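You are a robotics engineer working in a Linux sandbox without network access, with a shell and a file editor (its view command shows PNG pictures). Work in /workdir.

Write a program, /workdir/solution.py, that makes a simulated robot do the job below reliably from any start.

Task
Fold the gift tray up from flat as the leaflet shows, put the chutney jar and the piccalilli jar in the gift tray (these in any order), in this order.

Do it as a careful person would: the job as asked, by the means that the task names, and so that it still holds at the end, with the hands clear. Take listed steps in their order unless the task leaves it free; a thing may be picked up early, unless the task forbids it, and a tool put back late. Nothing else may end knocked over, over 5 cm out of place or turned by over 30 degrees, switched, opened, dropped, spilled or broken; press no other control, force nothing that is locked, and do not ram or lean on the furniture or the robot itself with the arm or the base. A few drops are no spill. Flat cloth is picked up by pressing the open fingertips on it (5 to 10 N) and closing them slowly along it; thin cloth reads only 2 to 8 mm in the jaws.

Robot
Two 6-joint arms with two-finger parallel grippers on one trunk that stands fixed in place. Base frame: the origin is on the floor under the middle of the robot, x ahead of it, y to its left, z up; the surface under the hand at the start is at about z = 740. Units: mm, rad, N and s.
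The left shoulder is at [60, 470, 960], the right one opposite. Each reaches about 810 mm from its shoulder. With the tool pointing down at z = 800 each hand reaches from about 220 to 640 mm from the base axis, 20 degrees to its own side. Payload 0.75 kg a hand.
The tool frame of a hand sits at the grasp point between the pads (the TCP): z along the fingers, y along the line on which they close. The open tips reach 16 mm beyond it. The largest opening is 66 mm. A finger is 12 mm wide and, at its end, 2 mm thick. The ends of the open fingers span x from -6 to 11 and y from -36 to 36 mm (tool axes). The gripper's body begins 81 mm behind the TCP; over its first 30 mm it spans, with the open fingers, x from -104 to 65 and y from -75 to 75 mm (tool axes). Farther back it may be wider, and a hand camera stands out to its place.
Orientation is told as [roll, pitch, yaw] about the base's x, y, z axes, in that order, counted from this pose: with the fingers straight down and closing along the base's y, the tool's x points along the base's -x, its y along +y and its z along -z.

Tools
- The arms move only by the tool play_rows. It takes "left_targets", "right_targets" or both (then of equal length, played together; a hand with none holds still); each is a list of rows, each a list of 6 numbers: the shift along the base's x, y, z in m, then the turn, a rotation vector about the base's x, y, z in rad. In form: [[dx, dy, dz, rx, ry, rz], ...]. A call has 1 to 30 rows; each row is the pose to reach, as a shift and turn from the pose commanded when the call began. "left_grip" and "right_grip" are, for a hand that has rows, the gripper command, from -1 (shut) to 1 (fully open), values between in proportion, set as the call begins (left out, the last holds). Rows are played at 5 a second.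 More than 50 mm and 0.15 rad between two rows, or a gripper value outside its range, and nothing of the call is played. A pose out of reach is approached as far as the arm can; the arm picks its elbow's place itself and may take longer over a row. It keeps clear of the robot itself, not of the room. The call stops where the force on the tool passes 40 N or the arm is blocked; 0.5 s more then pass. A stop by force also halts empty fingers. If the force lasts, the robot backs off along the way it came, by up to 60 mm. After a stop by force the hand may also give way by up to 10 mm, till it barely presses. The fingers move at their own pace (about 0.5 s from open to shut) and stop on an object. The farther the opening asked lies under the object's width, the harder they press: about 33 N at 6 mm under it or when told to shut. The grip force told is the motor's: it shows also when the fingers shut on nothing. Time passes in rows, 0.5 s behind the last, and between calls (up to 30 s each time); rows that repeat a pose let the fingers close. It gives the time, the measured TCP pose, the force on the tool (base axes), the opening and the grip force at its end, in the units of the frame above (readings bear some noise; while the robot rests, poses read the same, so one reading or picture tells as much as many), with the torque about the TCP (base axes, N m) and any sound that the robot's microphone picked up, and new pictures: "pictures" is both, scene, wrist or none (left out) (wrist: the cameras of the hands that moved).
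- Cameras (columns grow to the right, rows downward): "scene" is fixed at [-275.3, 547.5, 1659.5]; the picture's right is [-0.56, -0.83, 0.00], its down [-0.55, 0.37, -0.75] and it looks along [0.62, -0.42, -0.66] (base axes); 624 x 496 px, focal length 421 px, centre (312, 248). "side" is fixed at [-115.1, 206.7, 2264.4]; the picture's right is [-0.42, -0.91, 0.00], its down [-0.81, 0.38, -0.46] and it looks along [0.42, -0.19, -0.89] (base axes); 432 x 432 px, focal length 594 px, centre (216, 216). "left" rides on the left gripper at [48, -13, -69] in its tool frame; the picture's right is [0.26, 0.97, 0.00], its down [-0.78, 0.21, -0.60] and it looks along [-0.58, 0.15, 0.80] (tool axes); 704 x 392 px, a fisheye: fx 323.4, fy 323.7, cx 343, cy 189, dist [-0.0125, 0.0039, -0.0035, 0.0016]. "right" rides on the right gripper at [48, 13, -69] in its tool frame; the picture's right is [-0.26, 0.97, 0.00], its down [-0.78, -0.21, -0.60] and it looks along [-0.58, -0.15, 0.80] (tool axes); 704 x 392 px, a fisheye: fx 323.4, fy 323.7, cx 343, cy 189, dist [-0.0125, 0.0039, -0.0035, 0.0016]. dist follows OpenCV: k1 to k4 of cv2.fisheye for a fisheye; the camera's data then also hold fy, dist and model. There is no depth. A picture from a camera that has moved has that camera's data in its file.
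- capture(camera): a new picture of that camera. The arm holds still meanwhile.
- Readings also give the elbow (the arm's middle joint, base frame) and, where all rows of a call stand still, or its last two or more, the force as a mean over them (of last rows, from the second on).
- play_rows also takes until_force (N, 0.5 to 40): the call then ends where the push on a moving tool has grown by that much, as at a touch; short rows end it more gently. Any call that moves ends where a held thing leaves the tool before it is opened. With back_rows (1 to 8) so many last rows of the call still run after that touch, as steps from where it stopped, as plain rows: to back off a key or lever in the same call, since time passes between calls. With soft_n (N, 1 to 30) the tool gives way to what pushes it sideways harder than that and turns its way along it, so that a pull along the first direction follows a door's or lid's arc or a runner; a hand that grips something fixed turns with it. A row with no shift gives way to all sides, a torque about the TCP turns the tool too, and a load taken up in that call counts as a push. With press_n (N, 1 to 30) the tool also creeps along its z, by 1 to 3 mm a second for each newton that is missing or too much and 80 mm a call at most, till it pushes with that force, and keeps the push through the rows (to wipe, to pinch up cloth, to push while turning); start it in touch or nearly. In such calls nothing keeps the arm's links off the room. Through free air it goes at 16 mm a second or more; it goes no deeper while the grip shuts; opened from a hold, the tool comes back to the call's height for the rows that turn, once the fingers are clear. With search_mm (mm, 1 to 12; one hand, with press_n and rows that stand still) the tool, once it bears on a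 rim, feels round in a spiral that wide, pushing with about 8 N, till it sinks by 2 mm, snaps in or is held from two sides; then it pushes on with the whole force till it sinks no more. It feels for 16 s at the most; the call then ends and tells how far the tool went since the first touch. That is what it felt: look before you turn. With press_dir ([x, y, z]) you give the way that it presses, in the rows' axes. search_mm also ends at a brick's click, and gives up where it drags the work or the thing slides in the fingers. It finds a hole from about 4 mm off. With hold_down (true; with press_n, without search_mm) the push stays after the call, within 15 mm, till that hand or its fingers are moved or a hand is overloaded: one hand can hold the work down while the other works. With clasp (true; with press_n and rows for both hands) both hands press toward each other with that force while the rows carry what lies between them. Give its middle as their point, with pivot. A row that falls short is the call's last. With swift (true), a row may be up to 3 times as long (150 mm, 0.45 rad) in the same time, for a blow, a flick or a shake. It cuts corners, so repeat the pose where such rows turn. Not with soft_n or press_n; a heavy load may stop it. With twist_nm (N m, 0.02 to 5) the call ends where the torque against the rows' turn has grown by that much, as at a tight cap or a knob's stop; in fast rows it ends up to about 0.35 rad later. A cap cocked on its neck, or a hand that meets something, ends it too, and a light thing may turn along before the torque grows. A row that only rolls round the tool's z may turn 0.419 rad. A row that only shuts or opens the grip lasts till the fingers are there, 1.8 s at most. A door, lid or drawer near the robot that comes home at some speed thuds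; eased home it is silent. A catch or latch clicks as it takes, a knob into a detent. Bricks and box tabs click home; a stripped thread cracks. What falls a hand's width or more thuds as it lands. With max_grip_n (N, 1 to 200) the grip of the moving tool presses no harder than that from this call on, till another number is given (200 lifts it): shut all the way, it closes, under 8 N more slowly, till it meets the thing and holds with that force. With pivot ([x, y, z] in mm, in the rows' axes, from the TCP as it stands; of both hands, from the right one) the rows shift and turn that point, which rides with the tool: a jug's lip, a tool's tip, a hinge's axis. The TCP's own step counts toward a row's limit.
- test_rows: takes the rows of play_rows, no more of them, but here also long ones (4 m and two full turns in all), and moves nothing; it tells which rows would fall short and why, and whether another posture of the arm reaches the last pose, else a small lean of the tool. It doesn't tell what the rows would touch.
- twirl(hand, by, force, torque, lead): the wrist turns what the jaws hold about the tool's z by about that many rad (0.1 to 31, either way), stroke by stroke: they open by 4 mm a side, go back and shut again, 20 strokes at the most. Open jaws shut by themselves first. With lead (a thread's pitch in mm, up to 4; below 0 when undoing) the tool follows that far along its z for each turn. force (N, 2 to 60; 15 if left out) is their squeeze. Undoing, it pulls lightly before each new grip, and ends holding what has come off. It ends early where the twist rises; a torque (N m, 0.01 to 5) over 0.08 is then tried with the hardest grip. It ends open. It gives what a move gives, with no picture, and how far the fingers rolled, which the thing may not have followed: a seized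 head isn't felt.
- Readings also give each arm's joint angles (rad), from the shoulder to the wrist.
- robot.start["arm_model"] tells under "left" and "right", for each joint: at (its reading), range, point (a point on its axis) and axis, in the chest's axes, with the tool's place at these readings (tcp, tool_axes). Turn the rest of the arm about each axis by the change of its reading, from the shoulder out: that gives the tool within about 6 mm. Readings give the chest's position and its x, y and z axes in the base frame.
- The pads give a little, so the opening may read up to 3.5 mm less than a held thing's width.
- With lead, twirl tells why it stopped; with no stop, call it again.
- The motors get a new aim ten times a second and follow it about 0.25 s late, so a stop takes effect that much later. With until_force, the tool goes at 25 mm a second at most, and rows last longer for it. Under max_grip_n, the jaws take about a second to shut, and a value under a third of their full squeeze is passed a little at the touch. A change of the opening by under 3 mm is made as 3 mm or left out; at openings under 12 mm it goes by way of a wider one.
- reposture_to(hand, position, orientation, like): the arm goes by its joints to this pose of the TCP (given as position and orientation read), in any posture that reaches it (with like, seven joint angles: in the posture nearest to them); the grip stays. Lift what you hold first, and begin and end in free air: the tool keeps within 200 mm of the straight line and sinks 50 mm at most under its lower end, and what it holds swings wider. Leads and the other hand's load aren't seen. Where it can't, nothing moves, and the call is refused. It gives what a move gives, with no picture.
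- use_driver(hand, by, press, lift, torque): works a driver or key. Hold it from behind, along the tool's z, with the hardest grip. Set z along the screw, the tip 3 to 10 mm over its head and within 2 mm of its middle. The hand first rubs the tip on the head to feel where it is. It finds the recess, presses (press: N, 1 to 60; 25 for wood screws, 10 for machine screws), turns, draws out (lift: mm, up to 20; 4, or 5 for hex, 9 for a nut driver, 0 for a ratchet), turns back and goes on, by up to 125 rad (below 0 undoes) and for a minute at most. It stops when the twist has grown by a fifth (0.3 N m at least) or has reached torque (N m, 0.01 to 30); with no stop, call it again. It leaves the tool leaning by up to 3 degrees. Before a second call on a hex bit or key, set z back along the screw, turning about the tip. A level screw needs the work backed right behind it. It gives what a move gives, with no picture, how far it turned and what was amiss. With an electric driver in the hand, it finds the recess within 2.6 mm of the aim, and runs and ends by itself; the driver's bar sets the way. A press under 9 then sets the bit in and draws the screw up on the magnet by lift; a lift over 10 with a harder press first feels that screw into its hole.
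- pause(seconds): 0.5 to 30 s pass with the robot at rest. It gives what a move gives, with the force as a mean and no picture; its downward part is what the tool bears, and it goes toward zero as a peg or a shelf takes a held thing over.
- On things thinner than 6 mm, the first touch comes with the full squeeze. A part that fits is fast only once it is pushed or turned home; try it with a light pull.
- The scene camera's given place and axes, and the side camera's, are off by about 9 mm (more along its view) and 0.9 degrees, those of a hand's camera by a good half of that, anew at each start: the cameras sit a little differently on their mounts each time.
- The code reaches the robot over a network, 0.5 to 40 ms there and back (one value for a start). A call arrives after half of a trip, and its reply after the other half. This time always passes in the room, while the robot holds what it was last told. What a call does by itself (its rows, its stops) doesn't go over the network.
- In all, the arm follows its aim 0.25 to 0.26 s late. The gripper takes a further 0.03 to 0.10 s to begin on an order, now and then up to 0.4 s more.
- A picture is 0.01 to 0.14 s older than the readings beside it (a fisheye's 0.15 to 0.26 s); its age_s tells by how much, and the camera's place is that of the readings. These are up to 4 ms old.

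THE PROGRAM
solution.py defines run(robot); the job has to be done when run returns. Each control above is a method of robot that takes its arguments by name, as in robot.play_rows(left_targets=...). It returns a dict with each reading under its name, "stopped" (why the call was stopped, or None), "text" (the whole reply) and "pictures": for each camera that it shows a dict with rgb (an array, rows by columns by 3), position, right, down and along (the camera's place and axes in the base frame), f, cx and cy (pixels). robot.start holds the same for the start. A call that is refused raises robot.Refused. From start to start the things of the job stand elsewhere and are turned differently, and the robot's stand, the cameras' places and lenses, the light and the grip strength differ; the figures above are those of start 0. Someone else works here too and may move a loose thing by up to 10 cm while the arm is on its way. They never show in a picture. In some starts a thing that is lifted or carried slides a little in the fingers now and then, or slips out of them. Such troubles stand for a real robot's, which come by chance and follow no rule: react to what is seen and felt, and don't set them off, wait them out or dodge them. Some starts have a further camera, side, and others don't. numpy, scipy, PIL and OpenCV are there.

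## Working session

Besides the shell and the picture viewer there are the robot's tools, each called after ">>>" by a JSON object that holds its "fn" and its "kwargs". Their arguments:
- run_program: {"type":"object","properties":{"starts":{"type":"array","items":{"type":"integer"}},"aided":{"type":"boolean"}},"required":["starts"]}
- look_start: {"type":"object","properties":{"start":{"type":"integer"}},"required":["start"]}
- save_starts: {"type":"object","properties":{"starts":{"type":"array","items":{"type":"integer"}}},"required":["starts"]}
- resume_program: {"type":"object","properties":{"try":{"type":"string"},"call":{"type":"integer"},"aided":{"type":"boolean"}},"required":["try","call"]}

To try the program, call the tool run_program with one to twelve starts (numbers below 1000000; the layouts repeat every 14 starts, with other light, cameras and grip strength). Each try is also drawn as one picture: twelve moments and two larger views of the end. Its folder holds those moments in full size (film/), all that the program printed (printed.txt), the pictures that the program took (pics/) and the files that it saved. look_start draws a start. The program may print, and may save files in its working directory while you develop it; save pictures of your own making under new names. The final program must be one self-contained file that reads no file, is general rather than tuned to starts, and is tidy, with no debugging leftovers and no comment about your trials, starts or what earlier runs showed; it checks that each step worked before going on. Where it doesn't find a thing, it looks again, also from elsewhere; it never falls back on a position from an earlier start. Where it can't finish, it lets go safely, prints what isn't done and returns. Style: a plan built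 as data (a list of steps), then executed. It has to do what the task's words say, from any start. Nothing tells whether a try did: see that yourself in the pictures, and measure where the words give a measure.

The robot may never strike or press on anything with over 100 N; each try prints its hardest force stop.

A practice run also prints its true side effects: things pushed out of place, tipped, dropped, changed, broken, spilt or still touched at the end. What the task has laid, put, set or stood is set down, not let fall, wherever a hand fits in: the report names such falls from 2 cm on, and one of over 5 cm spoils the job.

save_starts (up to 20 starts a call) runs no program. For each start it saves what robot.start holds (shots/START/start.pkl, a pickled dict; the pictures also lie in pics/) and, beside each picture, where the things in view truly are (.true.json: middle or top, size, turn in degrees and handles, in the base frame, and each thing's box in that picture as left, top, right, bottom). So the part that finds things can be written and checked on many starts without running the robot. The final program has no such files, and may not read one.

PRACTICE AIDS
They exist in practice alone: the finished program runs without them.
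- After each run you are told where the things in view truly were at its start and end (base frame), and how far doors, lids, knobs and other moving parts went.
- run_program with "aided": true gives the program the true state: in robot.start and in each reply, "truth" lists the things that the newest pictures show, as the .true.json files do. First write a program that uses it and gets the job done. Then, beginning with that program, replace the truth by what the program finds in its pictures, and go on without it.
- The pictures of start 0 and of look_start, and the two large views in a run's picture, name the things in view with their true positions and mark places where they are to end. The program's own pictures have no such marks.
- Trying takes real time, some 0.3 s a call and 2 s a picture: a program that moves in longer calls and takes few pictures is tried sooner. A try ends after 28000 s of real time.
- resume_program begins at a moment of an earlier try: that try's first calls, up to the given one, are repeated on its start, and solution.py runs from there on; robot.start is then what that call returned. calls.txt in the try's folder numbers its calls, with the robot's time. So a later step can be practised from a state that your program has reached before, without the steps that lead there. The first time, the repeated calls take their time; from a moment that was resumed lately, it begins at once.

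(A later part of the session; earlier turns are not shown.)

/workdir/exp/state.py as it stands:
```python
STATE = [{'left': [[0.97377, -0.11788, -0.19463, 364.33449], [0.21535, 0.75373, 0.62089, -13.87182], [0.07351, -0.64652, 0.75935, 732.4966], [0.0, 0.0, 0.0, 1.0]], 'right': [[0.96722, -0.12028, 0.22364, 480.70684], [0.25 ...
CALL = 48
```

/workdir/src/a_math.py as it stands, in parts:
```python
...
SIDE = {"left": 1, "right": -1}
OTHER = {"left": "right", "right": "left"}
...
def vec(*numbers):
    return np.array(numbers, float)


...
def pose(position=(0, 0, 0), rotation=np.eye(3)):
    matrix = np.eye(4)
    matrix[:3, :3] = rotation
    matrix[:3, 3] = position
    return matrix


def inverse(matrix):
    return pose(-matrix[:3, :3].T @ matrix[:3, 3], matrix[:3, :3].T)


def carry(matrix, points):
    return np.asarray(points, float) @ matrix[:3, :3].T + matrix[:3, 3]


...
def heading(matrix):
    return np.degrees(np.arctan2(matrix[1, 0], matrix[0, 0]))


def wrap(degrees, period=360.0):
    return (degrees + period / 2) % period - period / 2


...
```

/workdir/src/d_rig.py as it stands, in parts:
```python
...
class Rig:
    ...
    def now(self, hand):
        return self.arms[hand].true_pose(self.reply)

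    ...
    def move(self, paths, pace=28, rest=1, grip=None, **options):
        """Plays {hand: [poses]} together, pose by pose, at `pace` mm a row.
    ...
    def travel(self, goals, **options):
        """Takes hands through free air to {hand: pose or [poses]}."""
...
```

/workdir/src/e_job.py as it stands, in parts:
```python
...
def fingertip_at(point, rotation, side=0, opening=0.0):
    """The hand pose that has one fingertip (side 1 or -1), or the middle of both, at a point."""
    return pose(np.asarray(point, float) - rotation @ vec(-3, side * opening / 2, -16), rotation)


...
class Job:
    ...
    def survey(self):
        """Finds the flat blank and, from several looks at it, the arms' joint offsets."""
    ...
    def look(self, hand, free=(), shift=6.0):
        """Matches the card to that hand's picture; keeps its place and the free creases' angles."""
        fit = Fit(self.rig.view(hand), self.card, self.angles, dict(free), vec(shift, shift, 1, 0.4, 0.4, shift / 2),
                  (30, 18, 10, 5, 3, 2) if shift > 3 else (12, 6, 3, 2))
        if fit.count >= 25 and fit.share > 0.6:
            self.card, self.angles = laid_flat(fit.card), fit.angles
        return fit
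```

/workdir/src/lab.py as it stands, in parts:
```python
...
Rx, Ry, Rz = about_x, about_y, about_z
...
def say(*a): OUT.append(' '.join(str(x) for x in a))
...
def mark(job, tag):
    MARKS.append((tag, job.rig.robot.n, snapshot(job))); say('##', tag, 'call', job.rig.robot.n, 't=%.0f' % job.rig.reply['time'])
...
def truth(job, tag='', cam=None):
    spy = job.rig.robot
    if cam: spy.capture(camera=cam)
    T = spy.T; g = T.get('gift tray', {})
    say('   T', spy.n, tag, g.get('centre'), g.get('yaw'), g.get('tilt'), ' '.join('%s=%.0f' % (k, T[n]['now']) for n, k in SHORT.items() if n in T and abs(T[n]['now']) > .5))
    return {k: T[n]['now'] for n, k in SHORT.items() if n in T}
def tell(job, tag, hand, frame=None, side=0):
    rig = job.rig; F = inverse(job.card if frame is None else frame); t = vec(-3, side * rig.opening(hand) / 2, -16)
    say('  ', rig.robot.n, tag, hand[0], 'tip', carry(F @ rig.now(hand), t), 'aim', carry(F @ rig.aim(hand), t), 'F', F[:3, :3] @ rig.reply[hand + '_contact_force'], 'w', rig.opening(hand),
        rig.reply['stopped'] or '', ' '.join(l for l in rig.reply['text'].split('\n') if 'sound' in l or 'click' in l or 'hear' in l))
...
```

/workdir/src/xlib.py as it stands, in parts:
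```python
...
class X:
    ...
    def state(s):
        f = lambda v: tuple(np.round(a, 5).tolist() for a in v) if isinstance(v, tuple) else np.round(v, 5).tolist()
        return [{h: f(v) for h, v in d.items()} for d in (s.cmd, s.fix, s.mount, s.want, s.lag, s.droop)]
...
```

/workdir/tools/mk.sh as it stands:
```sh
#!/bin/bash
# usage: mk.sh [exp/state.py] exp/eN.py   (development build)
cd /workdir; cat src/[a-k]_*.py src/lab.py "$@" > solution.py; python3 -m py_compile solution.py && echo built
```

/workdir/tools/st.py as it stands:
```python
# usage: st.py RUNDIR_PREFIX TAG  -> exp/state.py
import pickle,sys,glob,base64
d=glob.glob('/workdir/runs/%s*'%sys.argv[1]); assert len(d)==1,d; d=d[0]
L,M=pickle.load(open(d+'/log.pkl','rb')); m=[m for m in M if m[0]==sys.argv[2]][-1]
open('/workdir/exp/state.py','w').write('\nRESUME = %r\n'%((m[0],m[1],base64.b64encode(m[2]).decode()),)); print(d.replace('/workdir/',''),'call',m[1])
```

```bash
cd /workdir; for d in runs/012_*; do echo $d; cut -c1-150 $d/out.txt | head -75; done
```

```text
runs/012_start11
## survey call 4 t=11
   T 4  [401.0, -32.0, 741.0] 16.0 0 
[401.1 -30.4 740. ] 16.524524119573847 ['l', 'r', 'l', 'r', 'l', 'r', 'l', 'r'] [array([ 0.9, -0.2,  0.4, -1. ,  1. , -4.3]), array([ 1.3,  0.3, -0.7,
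   7 hold l tip [1.1 1.5 5.7] aim [-10.  -0. -18.] F [-12.   -5.   23.5] w 39.9  
== tilt 25 push 6 74 0.91 [408.7 -41.9 740. ] 16.5
   9 in r tip [111.4  -0.4   1.7] aim [102.   0.  -2.] F [ 10.3 -18.3  19.3] w 65.9  
   10 lift r tip [101.9  -0.7   4.9] aim [102.  -0.   6.] F [-1.2  2.1 -2.9] w 65.9  
   T 10  [410.0, -43.0, 741.0] 16.0 0 
   T 11 released [410.0, -44.0, 741.0] 16.0 0 
== tilt 40 push 6 75 1.00 [410.  -42.5 740. ] 16.6
   13 in r tip [115.2   1.2   2.5] aim [101.8   0.   -1.8] F [ 12.1 -17.9  19.9] w 65.5  
   14 lift r tip [108.1  -0.8   2.8] aim [102.   0.   6.] F [ 0.2  6.6 -3.4] w 65.9  
   T 14  [411.0, -44.0, 741.0] 16.0 0 
   T 15 released [411.0, -44.0, 741.0] 16.0 0 
== tilt 40 push 12 75 0.99 [410.2 -43.1 740. ] 16.6
   17 in r tip [114.1   4.    2.5] aim [95.9 -0.  -1.9] F [ 11.8 -17.5  18.1] w 65.7  
   18 lift r tip [107.9   2.5   2.7] aim [96.  0.  6.] F [ 3.1  4.6 -2. ] w 65.9  
   T 18  [411.0, -44.0, 741.0] 16.0 0 
   T 19 released [411.0, -44.0, 741.0] 16.0 0 
== tilt 55 push 3 86 1.00 [410.2 -43.3 740. ] 16.6
   21 in r tip [115.3   2.3   3. ] aim [104.7   0.   -1.6] F [  8.5 -13.   14.3] w 65.1  
   22 lift r tip [107.6  -0.2   3.4] aim [105.  -0.   6.] F [ 0.1  6.7 -4.6] w 65.9  
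   T 22  [411.0, -44.0, 741.0] 16.0 0 
   T 23 released [411.0, -44.0, 741.0] 16.0 0 
== tilt 55 push 6 86 1.00 [410.5 -43.5 740. ] 16.6
   25 in r tip [115.    2.8   3. ] aim [101.8  -0.   -1.7] F [  8.7 -11.2  12.8] w 65.2  
   26 lift r tip [107.6  -0.3   3. ] aim [102.   0.   6.] F [ 1.8  6.7 -4.6] w 65.9  
   T 26  [411.0, -45.0, 741.0] 16.0 0 
   T 27 released [411.0, -45.0, 741.0] 16.0 0 
== tilt 55 push 12 87 0.99 [410.7 -43.9 740. ] 16.6
   29 in r tip [112.9   5.9   3. ] aim [95.8 -0.  -1.7] F [  8.6 -11.2  13.9] w 65.2  
   30 lift r tip [107.6   5.1   3.6] aim [96. -0.  6.] F [ 2.8  7.  -4.4] w 65.9  
   T 30  [411.0, -45.0, 741.0] 16.0 0 
   T 31 released [411.0, -45.0, 741.0] 16.0 0 
== tilt 55 push 20 86 0.99 [411.2 -43.7 740. ] 16.5
   33 in r tip [111.7   6.9   3. ] aim [87.7 -0.  -1.6] F [ 12.4 -13.2  16.1] w 65.1  
   34 lift r tip [107.9   7.3   3.1] aim [88.  0.  6.] F [ 5.3  8.2 -4.5] w 65.9  
   T 34  [411.0, -45.0, 741.0] 16.0 0 
   T 35 released [411.0, -45.0, 741.0] 16.0 0 
   39 hold r tip [-5.3 -7.6  5.5] aim [-10.  -0. -18.] F [-6.2  9.3 23.2] w 39.9  
== tilt 25 push 6 72 1.00 [416.3 -31.9 740. ] 16.5
   41 in l tip [106.5  -3.4   1.7] aim [106.5  -3.4   1.7] F [-2.4 -1.7  2.6] w 65.9 stopped in row 10 (right hand): the force on the tool passed its 
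   42 lift l tip [95.8 -1.5 13.7] aim [102.  -0.   6.] F [ 3.   1.7 -0.7] w 65.9  
   T 42  [419.0, -34.0, 741.0] 16.0 0 
   T 43 released [419.0, -34.0, 741.0] 16.0 0 
== tilt 40 push 6 76 1.00 [418.9 -32.7 740. ] 16.3
   45 in l tip [97.9 -1.4  2.2] aim [101.9  -0.   -1.9] F [4.4 2.2 6.6] w 65.7  
   46 lift l tip [101.3   0.9   3.1] aim [102.   0.   6.] F [-6.  -3.1 -4.1] w 65.9  
   T 46  [422.0, -43.0, 741.0] 16.0 0 
   T 47 released [422.0, -43.0, 741.0] 16.0 0 
== tilt 40 push 12 73 0.97 [422.6 -42.3 740. ] 17.0
   49 in l tip [116.   -3.6   2.6] aim [116.   -3.6   2.6] F [-1.  -0.3 -0.2] w 65.9 stopped in row 7 (left hand): the force on the tool passed its li
   50 lift l tip [98.5 -0.5  2.6] aim [96.  0.  6.] F [4.  1.8 2.4] w 65.9  
   T 50  [425.0, -52.0, 741.0] 17.0 0 
   T 51 released [425.0, -53.0, 741.0] 17.0 0 
== tilt 55 push 3 84 0.99 [423.2 -50.7 740. ] 17.2
   53 in l tip [110.6  -8.1   2.1] aim [104.8  -0.   -1.8] F [16.8  4.2 15.2] w 65.4  
   54 lift l tip [109.1   0.    2.4] aim [105.  -0.   6.] F [-4.5 -2.6 -4. ] w 65.9  
   T 54  [425.0, -53.0, 741.0] 17.0 0 
   T 55 released [425.0, -53.0, 741.0] 17.0 0 
== tilt 55 push 6 88 0.99 [423.8 -51.4 740. ] 17.2
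   57 in l tip [103.9  -4.6   2.2] aim [101.9   0.   -1.8] F [8.4 2.5 9.1] w 65.5  
   58 lift l tip [104.3   1.    2.8] aim [102.  -0.   6.] F [-4.1 -2.7 -5.5] w 65.9  
   T 58  [426.0, -56.0, 741.0] 16.0 0 
   T 59 released [426.0, -56.0, 741.0] 16.0 0 
== tilt 55 push 12 88 0.98 [424.1 -54.5 740. ] 17.0
   61 in l tip [109.5  -4.6   2.3] aim [109.5  -4.6   2.3] F [-2.1 -0.1  1.3] w 65.8 stopped in row 8 (left hand): the force on the tool passed its li
   62 lift l tip [96.6 -0.1  5.1] aim [96.  0.  6.] F [4.7 2.4 2.8] w 65.9  
   T 62  [426.0, -58.0, 741.0] 17.0 0 
   T 63 released [426.0, -57.0, 741.0] 17.0 0 
== tilt 55 push 20 91 0.99 [424.3 -55.4 740. ] 17.2
   65 in l tip [108.4  -3.7   2.8] aim [108.4  -3.7   2.8] F [-2.3  0.1 -0.3] w 65.9 stopped in row 8 (left hand): the force on the tool passed its li
   66 lift l tip [89.4 -0.6  4.8] aim [88.  0.  6.] F [5.5 2.4 2.9] w 65.9  
   T 66  [428.0, -68.0, 741.0] 17.0 0 
   T 67 released [427.0, -65.0, 741.0] 17.0 0 
runs/012_start3
## survey call 4 t=11
   T 4  [434.0, 49.0, 741.0] 111.0 0 
[438.3  48.6 740. ] 110.52872971694543 ['l', 'r', 'l', 'r', 'l', 'r', 'l', 'r'] [array([ 0.2,  0.1, -0.5, -1.2, -1.3,  0.1]), array([-1.3, -0.2,  0.2,
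   7 hold l tip [50.8  3.   6.4] aim [ 40.  -0. -18.] F [-12.1  -5.1  22.8] w 40.0  
== tilt 25 push 6 52 0.95 [448.1  37.8 740. ] 110.6
   9 in r tip [196.    2.4   0.7] aim [187.1  -0.   -2. ] F [  4.1 -10.1   6.7] w 66.0  
   10 lift r tip [185.9  -0.6   5.9] aim [187.1  -0.    6. ] F [ 0.6  0.3 -1.9] w 66.0  
   T 10  [443.0, 39.0, 741.0] 111.0 0 
   T 11 released [443.0, 38.0, 741.0] 111.0 0 
== tilt 40 push 6 53 0.96 [448.7  37.2 740. ] 110.6
   13 in r tip [198.1   2.7   1.5] aim [186.9   0.   -1.9] F [ 4.3 -9.1  8.1] w 65.6  
   14 lift r tip [192.3   0.3   2.2] aim [187.1  -0.    6. ] F [ 0.4  9.4 -4.1] w 66.0  
   T 14  [444.0, 38.0, 741.0] 111.0 0 
   T 15 released [444.0, 38.0, 741.0] 111.0 0 
== tilt 40 push 12 56 0.97 [448.9  36.7 740. ] 110.6
   17 in r tip [196.5   4.2   1.2] aim [181.1   0.   -2. ] F [ 5.  -8.7  7.4] w 66.0  
   18 lift r tip [192.7   1.5   1.6] aim [181.1   0.    6. ] F [ 1.6  8.7 -2.6] w 66.0  
   T 18  [444.0, 38.0, 741.0] 111.0 0 
   T 19 released [444.0, 38.0, 741.0] 111.0 0 
== tilt 55 push 3 59 0.92 [449.6  36.2 740. ] 110.6
   21 in r tip [199.1   1.1   1.7] aim [189.9   0.   -1.7] F [5.5 1.7 7.2] w 65.2  
   22 lift r tip [194.6  -2.    2.1] aim [190.1   0.    6. ] F [ 1.6  9.  -3.2] w 66.0  
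   T 22  [444.0, 38.0, 741.0] 111.0 0 
   T 23 released [444.0, 37.0, 741.0] 111.0 0 
== tilt 55 push 6 64 0.96 [449.5  35.9 740. ] 110.7
   25 in r tip [199.6   1.8   1.9] aim [186.8  -0.   -1.5] F [ 6.   1.9 10. ] w 64.8  
   26 lift r tip [192.1  -1.2   2.1] aim [187.1  -0.    6. ] F [ 0.8  9.4 -4.1] w 66.0  
   T 26  [444.0, 37.0, 741.0] 111.0 0 
   T 27 released [444.0, 37.0, 741.0] 111.0 0 
== tilt 55 push 12 64 0.96 [449.8  35.7 740. ] 110.7
   29 in r tip [199.2   3.1   1.9] aim [180.9   0.   -1.7] F [ 7.4 -0.9  8.3] w 65.2  
   30 lift r tip [192.1   1.3   1.9] aim [181.1  -0.    6. ] F [ 2.2  9.8 -4.8] w 66.0  
   T 30  [444.0, 37.0, 741.0] 111.0 0 
   T 31 released [445.0, 37.0, 741.0] 111.0 0 
== tilt 55 push 20 61 0.94 [450.1  35.4 740. ] 110.7
   33 in r tip [196.5   5.7   1.9] aim [172.9   0.   -1.7] F [6.8 0.3 7.5] w 65.2  
   34 lift r tip [192.    3.9   2. ] aim [173.1  -0.    6. ] F [ 4.  12.2 -4.2] w 66.0  
   T 34  [445.0, 37.0, 741.0] 111.0 0 
   T 35 released [445.0, 37.0, 741.0] 111.0 0 
no hold
runs/012_start4
## survey call 4 t=12
   T 4  [349.0, -135.0, 741.0] 5.0 0 
[ 352.3 -134.9  740. ] 5.44693719572689 ['l', 'r', 'l', 'r', 'l', 'r', 'l', 'r'] [array([ 1. ,  0.4, -1. , -2. ,  1.7, -0.4]), array([ 0.9, -0.1,  0.2
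   7 hold l tip [-2.4  1.9  4.3] aim [-10.   0. -18.] F [-10.2  -4.5  17.5] w 40.0  
== tilt 25 push 6 71 0.99 [ 356.1 -144.   740. ] 5.3
   9 in r tip [113.1  -3.7   1.5] aim [113.1  -3.7   1.5] F [ 1.  -1.6  6.7] w 65.9 stopped in row 9 (right hand): the force on the tool passed its li
   10 lift r tip [99.6  5.2  8.7] aim [102.  -0.   6.] F [ 1.  -1.1 -1.3] w 65.9  
   T 10  [354.0, -144.0, 741.0] 5.0 0 
   T 11 released [354.0, -144.0, 741.0] 5.0 0 
== tilt 40 push 6 81 0.99 [ 355.6 -144.5  740. ] 5.2
   13 in r tip [114.6   6.3   2.1] aim [101.7   0.   -1.7] F [ 16.7 -12.9  28.2] w 65.1  
   14 lift r tip [102.9   0.5   5.8] aim [102.  -0.   6.] F [-1.   4.3 -5.1] w 65.9  
   T 14  [354.0, -140.0, 741.0] 5.0 0 
   T 15 released [354.0, -140.0, 741.0] 5.0 0 
== tilt 40 push 12 79 1.00 [ 355.6 -140.1  740. ] 4.7
   17 in r tip [117.5   2.6   2.2] aim [117.5   2.6   2.2] F [ 0.6 -1.4  5.1] w 65.5 stopped in row 10 (right hand): the force on the tool passed its 
   18 lift r tip [97.2  0.7  6.1] aim [96.  0.  6.] F [ 0.3  0.4 -4.2] w 65.9  
   T 18  [354.0, -140.0, 741.0] 5.0 0 
   T 19 released [354.0, -140.0, 741.0] 5.0 0 
== tilt 55 push 3 94 0.99 [ 356.  -138.1  740. ] 4.8
   21 in r tip [121.1   0.5   3. ] aim [104.4   0.   -1.2] F [ 19.1 -14.8  28. ] w 64.0  
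   22 lift r tip [110.3  -4.7   3. ] aim [105.   0.   6.] F [-1.3  4.3 -5. ] w 65.9  
   T 22  [354.0, -140.0, 741.0] 5.0 0 
   T 23 released [354.0, -140.0, 741.0] 5.0 0 
== tilt 55 push 6 84 0.97 [ 356.6 -139.6  740. ] 4.6
   25 in r tip [118.2  -0.2   3.1] aim [118.2  -0.2   3.1] F [ 1.2 -0.1  4.1] w 65.1 stopped in row 9 (right hand): the force on the tool passed its l
   26 lift r tip [105.3  -1.1   3.3] aim [102.   0.   6.] F [ 0.7 -0.6 -2.5] w 65.9  
   T 26  [353.0, -138.0, 741.0] 5.0 0 
   T 27 released [354.0, -138.0, 741.0] 5.0 0 
== tilt 55 push 12 85 0.99 [ 356.6 -137.9  740. ] 4.5
   29 in r tip [117.1   2.7   2.9] aim [117.1   2.7   2.9] F [-0.3  0.2  2.8] w 65.1 stopped in row 10 (right hand): the force on the tool passed its 
   30 lift r tip [96.9  0.7  5.8] aim [96.  0.  6.] F [ 1.2 -0.4 -3.4] w 65.9  
   T 30  [353.0, -133.0, 741.0] 5.0 0 
   T 31 released [353.0, -133.0, 741.0] 5.0 0 
== tilt 55 push 20 87 0.99 [ 356.9 -132.8  740. ] 4.8
   33 in r tip [115.9   0.4   3.1] aim [115.9   0.4   3.1] F [0.2 2.3 2.3] w 65.1 stopped in row 11 (right hand): the force on the tool passed its lim
   34 lift r tip [89.2 -3.2  5.8] aim [88.  0.  6.] F [ 0.8 -1.6 -3.5] w 65.9  
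   T 34  [353.0, -131.0, 741.0] 5.0 0 
   T 35 released [353.0, -131.0, 741.0] 5.0 0 
   39 hold r tip [-3.7 -7.2  6.2] aim [-3.7 -7.2  6.2] F [-0.9  0.5  4.2] w 40.0 stopped in row 10 (right hand): the force on the tool passed its limi
== tilt 25 push 6 79 0.94 [ 363.9 -120.7  740. ] 4.6
   41 in l tip [105.7  -0.9  19.4] aim [102.   0.  -2.] F [6.  2.1 1.8] w 65.9  
   42 lift l tip [106.   -0.4  25.9] aim [102.   0.   6.] F [-3.7 -1.9 -3.8] w 65.9  
   T 42  [360.0, -122.0, 741.0] 4.0 0 
   T 43 released [360.0, -122.0, 741.0] 4.0 0 
== tilt 40 push 6 90 1.00 [ 362.7 -121.2  740. ] 4.7
   45 in l tip [104.9   2.4  15.2] aim [102.   0.  -2.] F [3.8 2.9 2.3] w 65.9  
   46 lift l tip [107.    3.8  19.4] aim [102.  -0.   6.] F [-6.  -3.4 -4.2] w 65.9  
   T 46  [360.0, -122.0, 741.0] 4.0 0 
   T 47 released [360.0, -122.0, 741.0] 4.0 0 
== tilt 40 push 12 90 0.99 [ 362.5 -121.1  740. ] 4.5
   49 in l tip [101.9   1.   11.7] aim [96.  0. -2.] F [4.7 3.1 2.3] w 65.9  
   50 lift l tip [103.6   2.6  14.8] aim [96.  0.  6.] F [-6.5 -3.8 -4.3] w 65.9  
   T 50  [360.0, -122.0, 741.0] 4.0 0 
   T 51 released [360.0, -122.0, 741.0] 4.0 0 
== tilt 55 push 3 96 1.00 [ 360.7 -122.2  740. ] 4.5
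   53 in l tip [108.   -0.1   7.8] aim [105.   0.  -2.] F [4.  2.2 2.4] w 65.9  
   54 lift l tip [109.3   1.9  12.1] aim [105.   0.   6.] F [-4.  -2.8 -5.7] w 65.9  
   T 54  [360.0, -122.0, 741.0] 4.0 0 
   T 55 released [360.0, -122.0, 741.0] 4.0 0 
== tilt 55 push 6 96 1.00 [ 363.2 -122.   740. ] 4.7
   57 in l tip [104.9  -2.5   4.2] aim [102.   0.  -2.] F [7.2 1.9 4. ] w 65.9  
   58 lift l tip [104.9   2.9   7.3] aim [102.   0.   6.] F [-3.9 -2.7 -5. ] w 65.9  
   T 58  [361.0, -124.0, 741.0] 3.0 0 
   T 59 released [361.0, -124.0, 741.0] 3.0 0 
== tilt 55 push 12 97 0.99 [ 364.3 -124.1  740. ] 4.0
   61 in l tip [101.4  -7.8   2.5] aim [96.  0. -2.] F [8.7 2.4 7.4] w 65.9  
   62 lift l tip [101.2  -0.    2.7] aim [96.  0.  6.] F [-3.7 -3.1 -4.8] w 65.9  
   T 62  [362.0, -131.0, 741.0] 2.0 0 
   T 63 released [362.0, -131.0, 741.0] 2.0 0 
== tilt 55 push 20 89 1.00 [ 365.9 -131.   740. ] 2.3
   65 in l tip [ 93.2 -13.9   2.6] aim [88.  0. -2.] F [11.1  2.9 10.1] w 65.9  
   66 lift l tip [92.9 -7.1  2.3] aim [88.  0.  6.] F [-2.8 -4.7 -4. ] w 65.9  
   T 66  [363.0, -147.0, 741.0] -2.0 0 
   T 67 released [363.0, -147.0, 741.0] -2.0 0 
```

```bash
cd /workdir
cat > exp/e8.py <<'EOF'
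def experiment(job):
    rig = job.rig
    job.survey(); mark(job, 'survey')
    rig.travel({h: pose((390, 150 * s, 900), Rz(-70 * s) @ Ry(-20)) for h, s in SIDE.items()})
    is_wall = abs(wrap(heading(job.card), 180)) < 45
    edge = 108 if is_wall else 193.1
    for hand in (('right', 'left') if is_wall else ('right',)):
        s, other = SIDE[hand], OTHER[hand]
        k = min((0, 90, 180, 270), key=lambda k: abs(wrap(heading(job.card) + k - 90 * s)))
        F = job.card @ pose((0, 0, 0), Rz(k))
        hx = -10 if is_wall else 40
        hold = lambda z: F @ fingertip_at((hx + min(z - 2, 0) * 0.5, 0, z), Ry(-30))
        T = lambda x, z, th: F @ fingertip_at((x, 0, z), Ry(th) @ Rz(-90 * s), s, 66)
        rig.travel({hand: T(edge + 10, 70, 40), other: hold(70)}, grip={other: 40, hand: 66})
        rig.move({other: [hold(12), hold(2), hold(-11)]}, pace=10); tell(job, 'hold', other, F)
        for th, push in (((30, 4), (42, 4), (42, 9), (55, 4), (55, 9)) if hand == 'right' else ((30, 9), (42, 15), (55, 15), (42, 6))):
            rig.travel({hand: [T(edge + 4, 30, th), T(edge + 4, 10, th)]}, pictures='wrist')
            f = job.look(hand, shift=8); F = job.card @ pose((0, 0, 0), Rz(k)); say('== tilt', th, 'push', push, job.card[:2, 3])
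            line = ''
            for x, z in ((4, -1), (-push, 2), (-push, 6), (-push, 10), (-push, 14)):
                rig.move({hand: [T(edge + x, z, th)]}, pace=3 if z < 3 else 1.5, rest=0, pictures='wrist' if z == 14 else None)
                p = carry(inverse(F) @ rig.now(hand), vec(-3, s * 33, -16)); line += ' (%.1f %.1f |%.0f|)' % (p[0] - edge, p[2], np.linalg.norm(rig.reply[hand + '_contact_force']))
            say(line); t = truth(job)
            if max(t.values()) > 1: rig.move({hand: [T(edge + 12, 14, th)]}, pace=8, pictures='wrist'); t = truth(job, 'released')
        rig.move({other: [hold(70)], hand: [T(edge + 12, 70, 55)]})
        rig.travel({h: pose((390, 150 * s_, 900), Rz(-70 * s_) @ Ry(-20)) for h, s_ in SIDE.items()}, grip={other: 66}, pictures='wrist'); job.look(hand)
EOF
tools/mk.sh exp/e8.py
```

```text
built
```

>>> {"fn": "run_program", "kwargs": {"starts": [11,3], "aided": true}}

```text
start 11: the program ran to its end; ended at 111 s after 68 calls; force stops 1, the hardest at 40 N; side effects: none; picture: runs/013_start11/film.png
truly, at the start (base frame, mm): gift tray middle [401.0, -32.0, 741.0], turned 16.0 degrees; chutney jar middle [456.0, 213.0, 762.0], turned 161.0 degrees; gift tray inside top [400.0, -28.0, 742.0], turned 16.0 degrees; piccalilli jar middle [236.0, -280.0, 762.0], turned -87.0 degrees; gift tray front wall middle [424.0, -111.0, 741.0], turned to -0.0 degrees (shut 90.0, open 0.0); gift tray left front ear middle [320.0, -139.0, 741.0], turned to -0.0 degrees (shut 90.0, open 0.0); gift tray right front ear middle [527.0, -79.0, 741.0], turned to -0.0 degrees (shut 90.0, open 0.0); gift tray left outer wall middle [294.0, -63.0, 741.0], turned to 0.0 degrees (shut 90.0, open 0.0); gift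 tray left back ear middle [276.0, 16.0, 741.0], turned to 0.0 degrees (shut 90.0, open 0.0); gift tray left wall top middle [267.0, -71.0, 741.0], turned to -0.0 degrees (shut 90.0, open 0.0); gift tray back wall middle [379.0, 47.0, 741.0], turned to -0.0 degrees (shut 90.0, open 0.0); gift tray left inner wall middle [240.0, -78.0, 741.0], turned to -0.0 degrees (shut 90.0, open 0.0); gift tray right outer wall middle [509.0, -1.0, 741.0], turned to 0.0 degrees (shut 90.0, open 0.0); gift tray right wall top middle [536.0, 7.0, 741.0], turned to -0.0 degrees (shut 90.0, open 0.0); gift tray right inner wall middle [563.0, 15.0, 741.0], turned to -0.0 degrees (shut 90.0, open 0.0); gift tray right back ear middle [483.0, 76.0, 741.0], turned to -0.0 degrees (shut 90.0, open 0.0)
truly, at the end (base frame, mm): gift tray middle [416.0, -47.0, 741.0], turned 13.0 degrees; chutney jar middle [456.0, 213.0, 762.0], turned 161.0 degrees; gift tray inside top [415.0, -44.0, 742.0], turned 13.0 degrees; piccalilli jar middle [236.0, -280.0, 762.0], turned -87.0 degrees; gift tray front wall middle [435.0, -127.0, 741.0], turned to 0.3 degrees (shut 90.0, open 0.0); gift tray left front ear middle [329.0, -151.0, 741.0], turned to 0.1 degrees (shut 90.0, open 0.0); gift tray back wall middle [397.0, 32.0, 741.0], turned to 0.0 degrees (shut 90.0, open 0.0); gift tray right back ear middle [502.0, 56.0, 741.0], turned to 0.3 degrees (shut 90.0, open 0.0); gift tray left outer wall middle [307.0, -73.0, 741.0], turned to 0.1 degrees (shut 90.0, open 0.0); gift tray left wall top middle [279.0, -80.0, 741.0], turned to -0.0 degrees (shut 90.0, open 0.0); gift tray right front ear middle [539.0, -101.0, 741.0], turned to 0.3 degrees (shut 90.0, open 0.0); gift tray left back ear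 middle [292.0, 6.0, 741.0], turned to 0.1 degrees (shut 90.0, open 0.0); gift tray left inner wall middle [252.0, -86.0, 741.0], turned to -0.0 degrees (shut 90.0, open 0.0); gift tray right outer wall middle [525.0, -22.0, 741.0], turned to 0.0 degrees (shut 90.0, open 0.0); gift tray right wall top middle [552.0, -15.0, 741.0], turned to -0.0 degrees (shut 90.0, open 0.0); gift tray right inner wall middle [579.0, -9.0, 741.0], turned to -0.0 degrees (shut 90.0, open 0.0)
truly, parts that move: gift tray front wall turns from 90 (shut) to 0 (open) degrees: -0 at the start, -0 to 0.3 on the way, 0.3 at the end; gift tray left front ear turns from 90 (shut) to 0 (open) degrees: -0 at the start, -0 to 0.1 on the way, 0.1 at the end; gift tray right front ear turns from 90 (shut) to 0 (open) degrees: -0 at the start, -0 to 0.3 on the way, 0.3 at the end; gift tray left outer wall turns from 90 (shut) to 0 (open) degrees: 0 at the start, 0 to 0.5 on the way, 0.1 at the end; gift tray left back ear turns from 90 (shut) to 0 (open) degrees: 0 at the start, 0 to 0.1 on the way, 0.1 at the end; gift tray left wall top turns from 90 (shut) to 0 (open) degrees: -0 at the start, -0 to -0 on the way, -0 at the end; gift tray back wall turns from 90 (shut) to 0 (open) degrees: -0 at the start, -0 to 1.8 on the way, 0 at the end; gift tray left inner wall turns from 90 (shut) to 0 (open) degrees: -0 at the start, -0 to -0 on the way, -0 at the end

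start 3: the program ran to its end; ended at 63 s after 40 calls; force stops 0; side effects: none; picture: runs/013_start3/film.png
truly, at the start (base frame, mm): gift tray middle [434.0, 49.0, 741.0], turned 111.0 degrees; chutney jar middle [289.0, 323.0, 762.0], turned 83.0 degrees; gift tray inside top [430.0, 48.0, 742.0], turned 111.0 degrees; piccalilli jar middle [427.0, -315.0, 762.0], turned -78.0 degrees; gift tray left back ear middle [397.0, -80.0, 741.0], turned to 0.0 degrees (shut 90.0, open 0.0); gift tray right back ear middle [320.0, 121.0, 741.0], turned to -0.0 degrees (shut 90.0, open 0.0); gift tray back wall middle [357.0, 20.0, 741.0], turned to -0.0 degrees (shut 90.0, open 0.0); gift tray right outer wall middle [394.0, 154.0, 741.0], turned to 0.0 degrees (shut 90.0, open 0.0); gift tray right wall top middle [384.0, 180.0, 741.0], turned to -0.0 degrees (shut 90.0, open 0.0); gift tray left wall top middle [484.0, -82.0, 741.0], turned to -0.0 degrees (shut 90.0, open 0.0); gift tray left outer wall middle [473.0, -56.0, 741.0], turned to 0.0 degrees (shut 90.0, open 0.0); gift tray right inner wall middle [374.0, 206.0, 741.0], turned to -0.0 degrees (shut 90.0, open 0.0); gift tray left inner wall middle [493.0, -108.0, 741.0], turned to -0.0 degrees (shut 90.0, open 0.0); gift tray right front ear middle [471.0, 178.0, 741.0], turned to -0.0 degrees (shut 90.0, open 0.0); gift tray front wall middle [510.0, 78.0, 741.0], turned to -0.0 degrees (shut 90.0, open 0.0); gift tray left front ear middle [547.0, -23.0, 741.0], turned to -0.0 degrees (shut 90.0, open 0.0)
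truly, at the end (base frame, mm): gift tray middle [435.0, 49.0, 741.0], turned 111.0 degrees; chutney jar middle [289.0, 323.0, 762.0], turned 83.0 degrees; gift tray inside top [431.0, 47.0, 742.0], turned 111.0 degrees; piccalilli jar middle [427.0, -315.0, 762.0], turned -78.0 degrees; gift tray right outer wall middle [396.0, 153.0, 741.0], turned to 0.0 degrees (shut 90.0, open 0.0); gift tray right wall top middle [386.0, 180.0, 741.0], turned to -0.0 degrees (shut 90.0, open 0.0); gift tray right inner wall middle [376.0, 206.0, 741.0], turned to -0.0 degrees (shut 90.0, open 0.0); gift tray left back ear middle [398.0, -81.0, 741.0], turned to 0.0 degrees (shut 90.0, open 0.0); gift tray right back ear middle [322.0, 121.0, 741.0], turned to 0.1 degrees (shut 90.0, open 0.0); gift tray right front ear middle [472.0, 178.0, 741.0], turned to 0.1 degrees (shut 90.0, open 0.0); gift tray left inner wall middle [495.0, -109.0, 742.0], turned to 0.6 degrees (shut 90.0, open 0.0); gift tray left wall top middle [485.0, -83.0, 741.0], turned to 0.7 degrees (shut 90.0, open 0.0); gift tray left outer wall middle [475.0, -56.0, 741.0], turned to 0.5 degrees (shut 90.0, open 0.0); gift tray back wall middle [358.0, 20.0, 741.0], turned to 0.1 degrees (shut 90.0, open 0.0); gift tray front wall middle [512.0, 78.0, 741.0], turned to 0.1 degrees (shut 90.0, open 0.0); gift tray left front ear middle [549.0, -24.0, 741.0], turned to 0.0 degrees (shut 90.0, open 0.0)
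truly, parts that move: gift tray left back ear turns from 90 (shut) to 0 (open) degrees: 0 at the start, 0 to 0 on the way, 0 at the end; gift tray right back ear turns from 90 (shut) to 0 (open) degrees: -0 at the start, -0 to 0.1 on the way, 0.1 at the end; gift tray back wall turns from 90 (shut) to 0 (open) degrees: -0 at the start, -0 to 0.1 on the way, 0.1 at the end; gift tray right outer wall turns from 90 (shut) to 0 (open) degrees: 0 at the start, 0 to 0.1 on the way, 0 at the end; gift tray right wall top turns from 90 (shut) to 0 (open) degrees: -0 at the start, -0 to -0 on the way, -0 at the end; gift tray left wall top turns from 90 (shut) to 0 (open) degrees: -0 at the start, -0.1 to 0.7 on the way, 0.7 at the end; gift tray left outer wall turns from 90 (shut) to 0 (open) degrees: 0 at the start, 0 to 1.4 on the way, 0.5 at the end; gift tray right inner wall turns from 90 (shut) to 0 (open) degrees: -0 at the start, -0 to -0 on the way, -0 at the end
```

```bash
cd /workdir; for d in runs/013_*; do echo $d; cut -c1-150 $d/out.txt | head -75; done
```

```text
runs/013_start11
## survey call 4 t=12
   7 hold l tip [-7.4 -1.3  5.5] aim [-16.5  -0.  -11. ] F [-0.8 -1.  18.4] w 39.5  
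== tilt 30 push 4 [404.3 -33.9]
 (3.6 2.1 |17|) (1.4 2.5 |13|) (-2.2 5.0 |3|) (-2.2 5.2 |4|) (-3.2 8.5 |6|)
   T 13  [405.0, -35.0, 741.0] 16.0 0 
== tilt 42 push 4 [404.4 -33.5]
 (4.6 2.7 |11|) (0.2 3.4 |5|) (0.1 3.6 |8|) (-2.4 5.8 |8|) (-2.4 9.8 |8|)
   T 19  [405.0, -35.0, 741.0] 16.0 0 
== tilt 42 push 9 [403.9 -34.4]
 (3.5 2.6 |16|) (-0.1 2.5 |8|) (-0.1 2.9 |5|) (-9.5 5.8 |7|) (-9.5 10.2 |8|)
   T 25  [405.0, -35.0, 741.0] 16.0 0 
== tilt 55 push 4 [404.1 -34.7]
 (4.6 2.6 |16|) (-1.4 4.5 |4|) (-1.4 4.5 |8|) (-6.2 6.3 |6|) (-6.2 11.1 |7|)
   T 31  [405.0, -35.0, 741.0] 16.0 0 
== tilt 55 push 9 [404.  -34.4]
 (3.6 3.0 |8|) (-0.4 3.1 |6|) (-0.7 4.0 |9|) (-10.5 6.4 |8|) (-10.8 10.7 |8|)
   T 37  [405.0, -35.0, 741.0] 16.0 0 
   41 hold r tip [-9.5 -0.8  5.6] aim [-16.5  -0.  -11. ] F [-2.5  3.6 20.2] w 39.3  
== tilt 30 push 9 [404.9 -28.8]
 (3.1 1.5 |7|) (-2.2 1.5 |15|) (-2.2 4.2 |6|) (-7.0 6.0 |4|) (-8.3 11.4 |5|)
   T 47  [407.0, -31.0, 741.0] 16.0 0 W+=1
   T 48 released [407.0, -31.0, 741.0] 16.0 0 W+=1
== tilt 42 push 15 [406.6 -29.4]
 (3.2 1.8 |9|) (-5.8 2.0 |3|) (-17.7 8.0 |3|) (-17.2 8.1 |7|) (-15.6 10.7 |9|)
   T 54  [412.0, -35.0, 741.0] 15.0 0 
== tilt 55 push 15 [411.3 -33.9]
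 (6.0 1.8 |19|) (-11.0 2.1 |14|) (-10.9 2.1 |6|) (-12.1 5.7 |6|) (-12.5 9.9 |7|)
   T 60  [416.0, -45.0, 741.0] 14.0 0 
== tilt 42 push 6 [415.  -43.6]
 (7.6 1.7 |27|) (-0.6 2.1 |15|) (-2.4 2.1 |3|) (-4.3 5.2 |7|) (-3.1 8.2 |7|)
   T 66  [416.0, -47.0, 741.0] 13.0 0 
runs/013_start3
## survey call 4 t=12
   7 hold l tip [42.4  0.8  6.2] aim [ 33.5  -0.  -11. ] F [-1.2 -0.7 18.5] w 39.6  
== tilt 30 push 4 [441.8  44.8]
 (3.9 1.8 |16|) (-1.7 3.2 |8|) (-3.3 6.3 |4|) (-3.2 6.3 |5|) (-3.1 6.7 |10|)
   T 13  [437.0, 46.0, 741.0] 111.0 0 
== tilt 42 push 4 [442.1  44.9]
 (5.2 2.1 |13|) (-6.5 7.3 |6|) (-5.8 4.3 |11|) (-5.7 4.4 |11|) (-5.7 5.2 |10|)
   T 19  [437.0, 46.0, 741.0] 111.0 0 
== tilt 42 push 9 [442.5  44.7]
 (4.7 2.3 |13|) (-12.4 6.6 |7|) (-12.3 5.9 |9|) (-12.1 4.4 |11|) (-12.2 5.4 |8|)
   T 25  [437.0, 46.0, 741.0] 111.0 0 
== tilt 55 push 4 [442.3  44.5]
 (3.3 2.8 |12|) (2.8 2.7 |9|) (-0.3 3.0 |10|) (-0.9 3.1 |10|) (-0.8 6.3 |10|)
   T 31  [437.0, 46.0, 741.0] 111.0 0 E-=1 T-=1
   T 32 released [437.0, 46.0, 741.0] 111.0 0 E-=1 T-=1
== tilt 55 push 9 [443.9  46.9]
 (2.8 2.6 |13|) (1.1 2.7 |10|) (1.0 2.8 |10|) (0.6 3.8 |13|) (0.6 5.6 |11|)
   T 38  [437.0, 46.0, 741.0] 111.0 0 E-=1 T-=1
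```

```bash
cd /workdir
cat > exp/e9.py <<'EOF'
def experiment(job):
    rig = job.rig
    job.survey(); mark(job, 'survey')
    rig.travel({h: pose((390, 150 * s, 900), Rz(-70 * s) @ Ry(-20)) for h, s in SIDE.items()})
    is_wall = abs(wrap(heading(job.card), 180)) < 45
    far = abs(wrap(heading(job.card) + 24, 180)) < 5
    edge = 108 if is_wall else 193.1
    for hand in (('right', 'left') if is_wall else ('right',)):
        s, other = SIDE[hand], OTHER[hand]
        k = min((0, 90, 180, 270), key=lambda k: abs(wrap(heading(job.card) + k - 90 * s)))
        F = job.card @ pose((0, 0, 0), Rz(k))
        hx = (-90 if far and hand == 'right' else -20) if is_wall else 40
        hold = lambda z, dx=0: F @ fingertip_at((hx + dx + min(z - 4, 0) * 0.5, 0, z), Ry(-30))
        T = lambda x, z, th: F @ fingertip_at((edge + x, 0, z), Ry(th) @ Rz(-90 * s), s, 66)
        rig.travel({hand: T(10, 70, 30), other: hold(60)}, grip={other: 40, hand: 66})
        for th in (15, 30, 42, 58):
            rig.travel({hand: [T(4, 30, th), T(4, 10, th)], other: [hold(30), hold(14)]}, pictures='wrist')
            f = job.look(hand, shift=8); F = job.card @ pose((0, 0, 0), Rz(k)); say('== tilt', th, hand, hx, job.card[:2, 3])
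            P = lambda h, sd: carry(inverse(F) @ rig.now(h), vec(-3, sd * 33, -16))
            rig.move({other: [hold(4), hold(-5)], hand: [T(4, 4, th), T(4, -0.5, th)]}, pace=4, rest=0); line = 'down %s %s' % (P(hand, s)[::2] - (edge, 0), P(other, 0)[::2] - (hx, 0))
            rig.move({other: [hold(-5, 30)]}, pace=5, rest=0, pictures='wrist'); line += ' drag %s %s' % (P(hand, s)[::2] - (edge, 0), P(other, 0)[::2] - (hx, 0)); truth(job)
            x0 = P(hand, s)[0] - edge
            rig.move({hand: [T(x0 - 12, 6, th), T(x0 - 18, 20, th)]}, pace=15, rest=1, pictures='wrist'); line += ' lift %s %s' % (P(hand, s)[::2] - (edge, 0), P(other, 0)[::2] - (hx, 0))
            say(line); t = truth(job)
            rig.move({hand: [T(20, 30, th)], other: [hold(0, 5), hold(30)]}, pace=12, pictures='wrist')
            if max(t.values()) > 2:
                t = truth(job, 'released')
                if max(t.values()) > 2 and th > 15 or max(t.values()) > 4: break
        rig.move({other: [hold(70)], hand: [T(12, 70, 40)]})
        rig.travel({h: pose((390, 150 * s_, 900), Rz(-70 * s_) @ Ry(-20)) for h, s_ in SIDE.items()}, grip={other: 66}, pictures='wrist'); job.look(hand)
EOF
tools/mk.sh exp/e9.py
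```

```text
built
```

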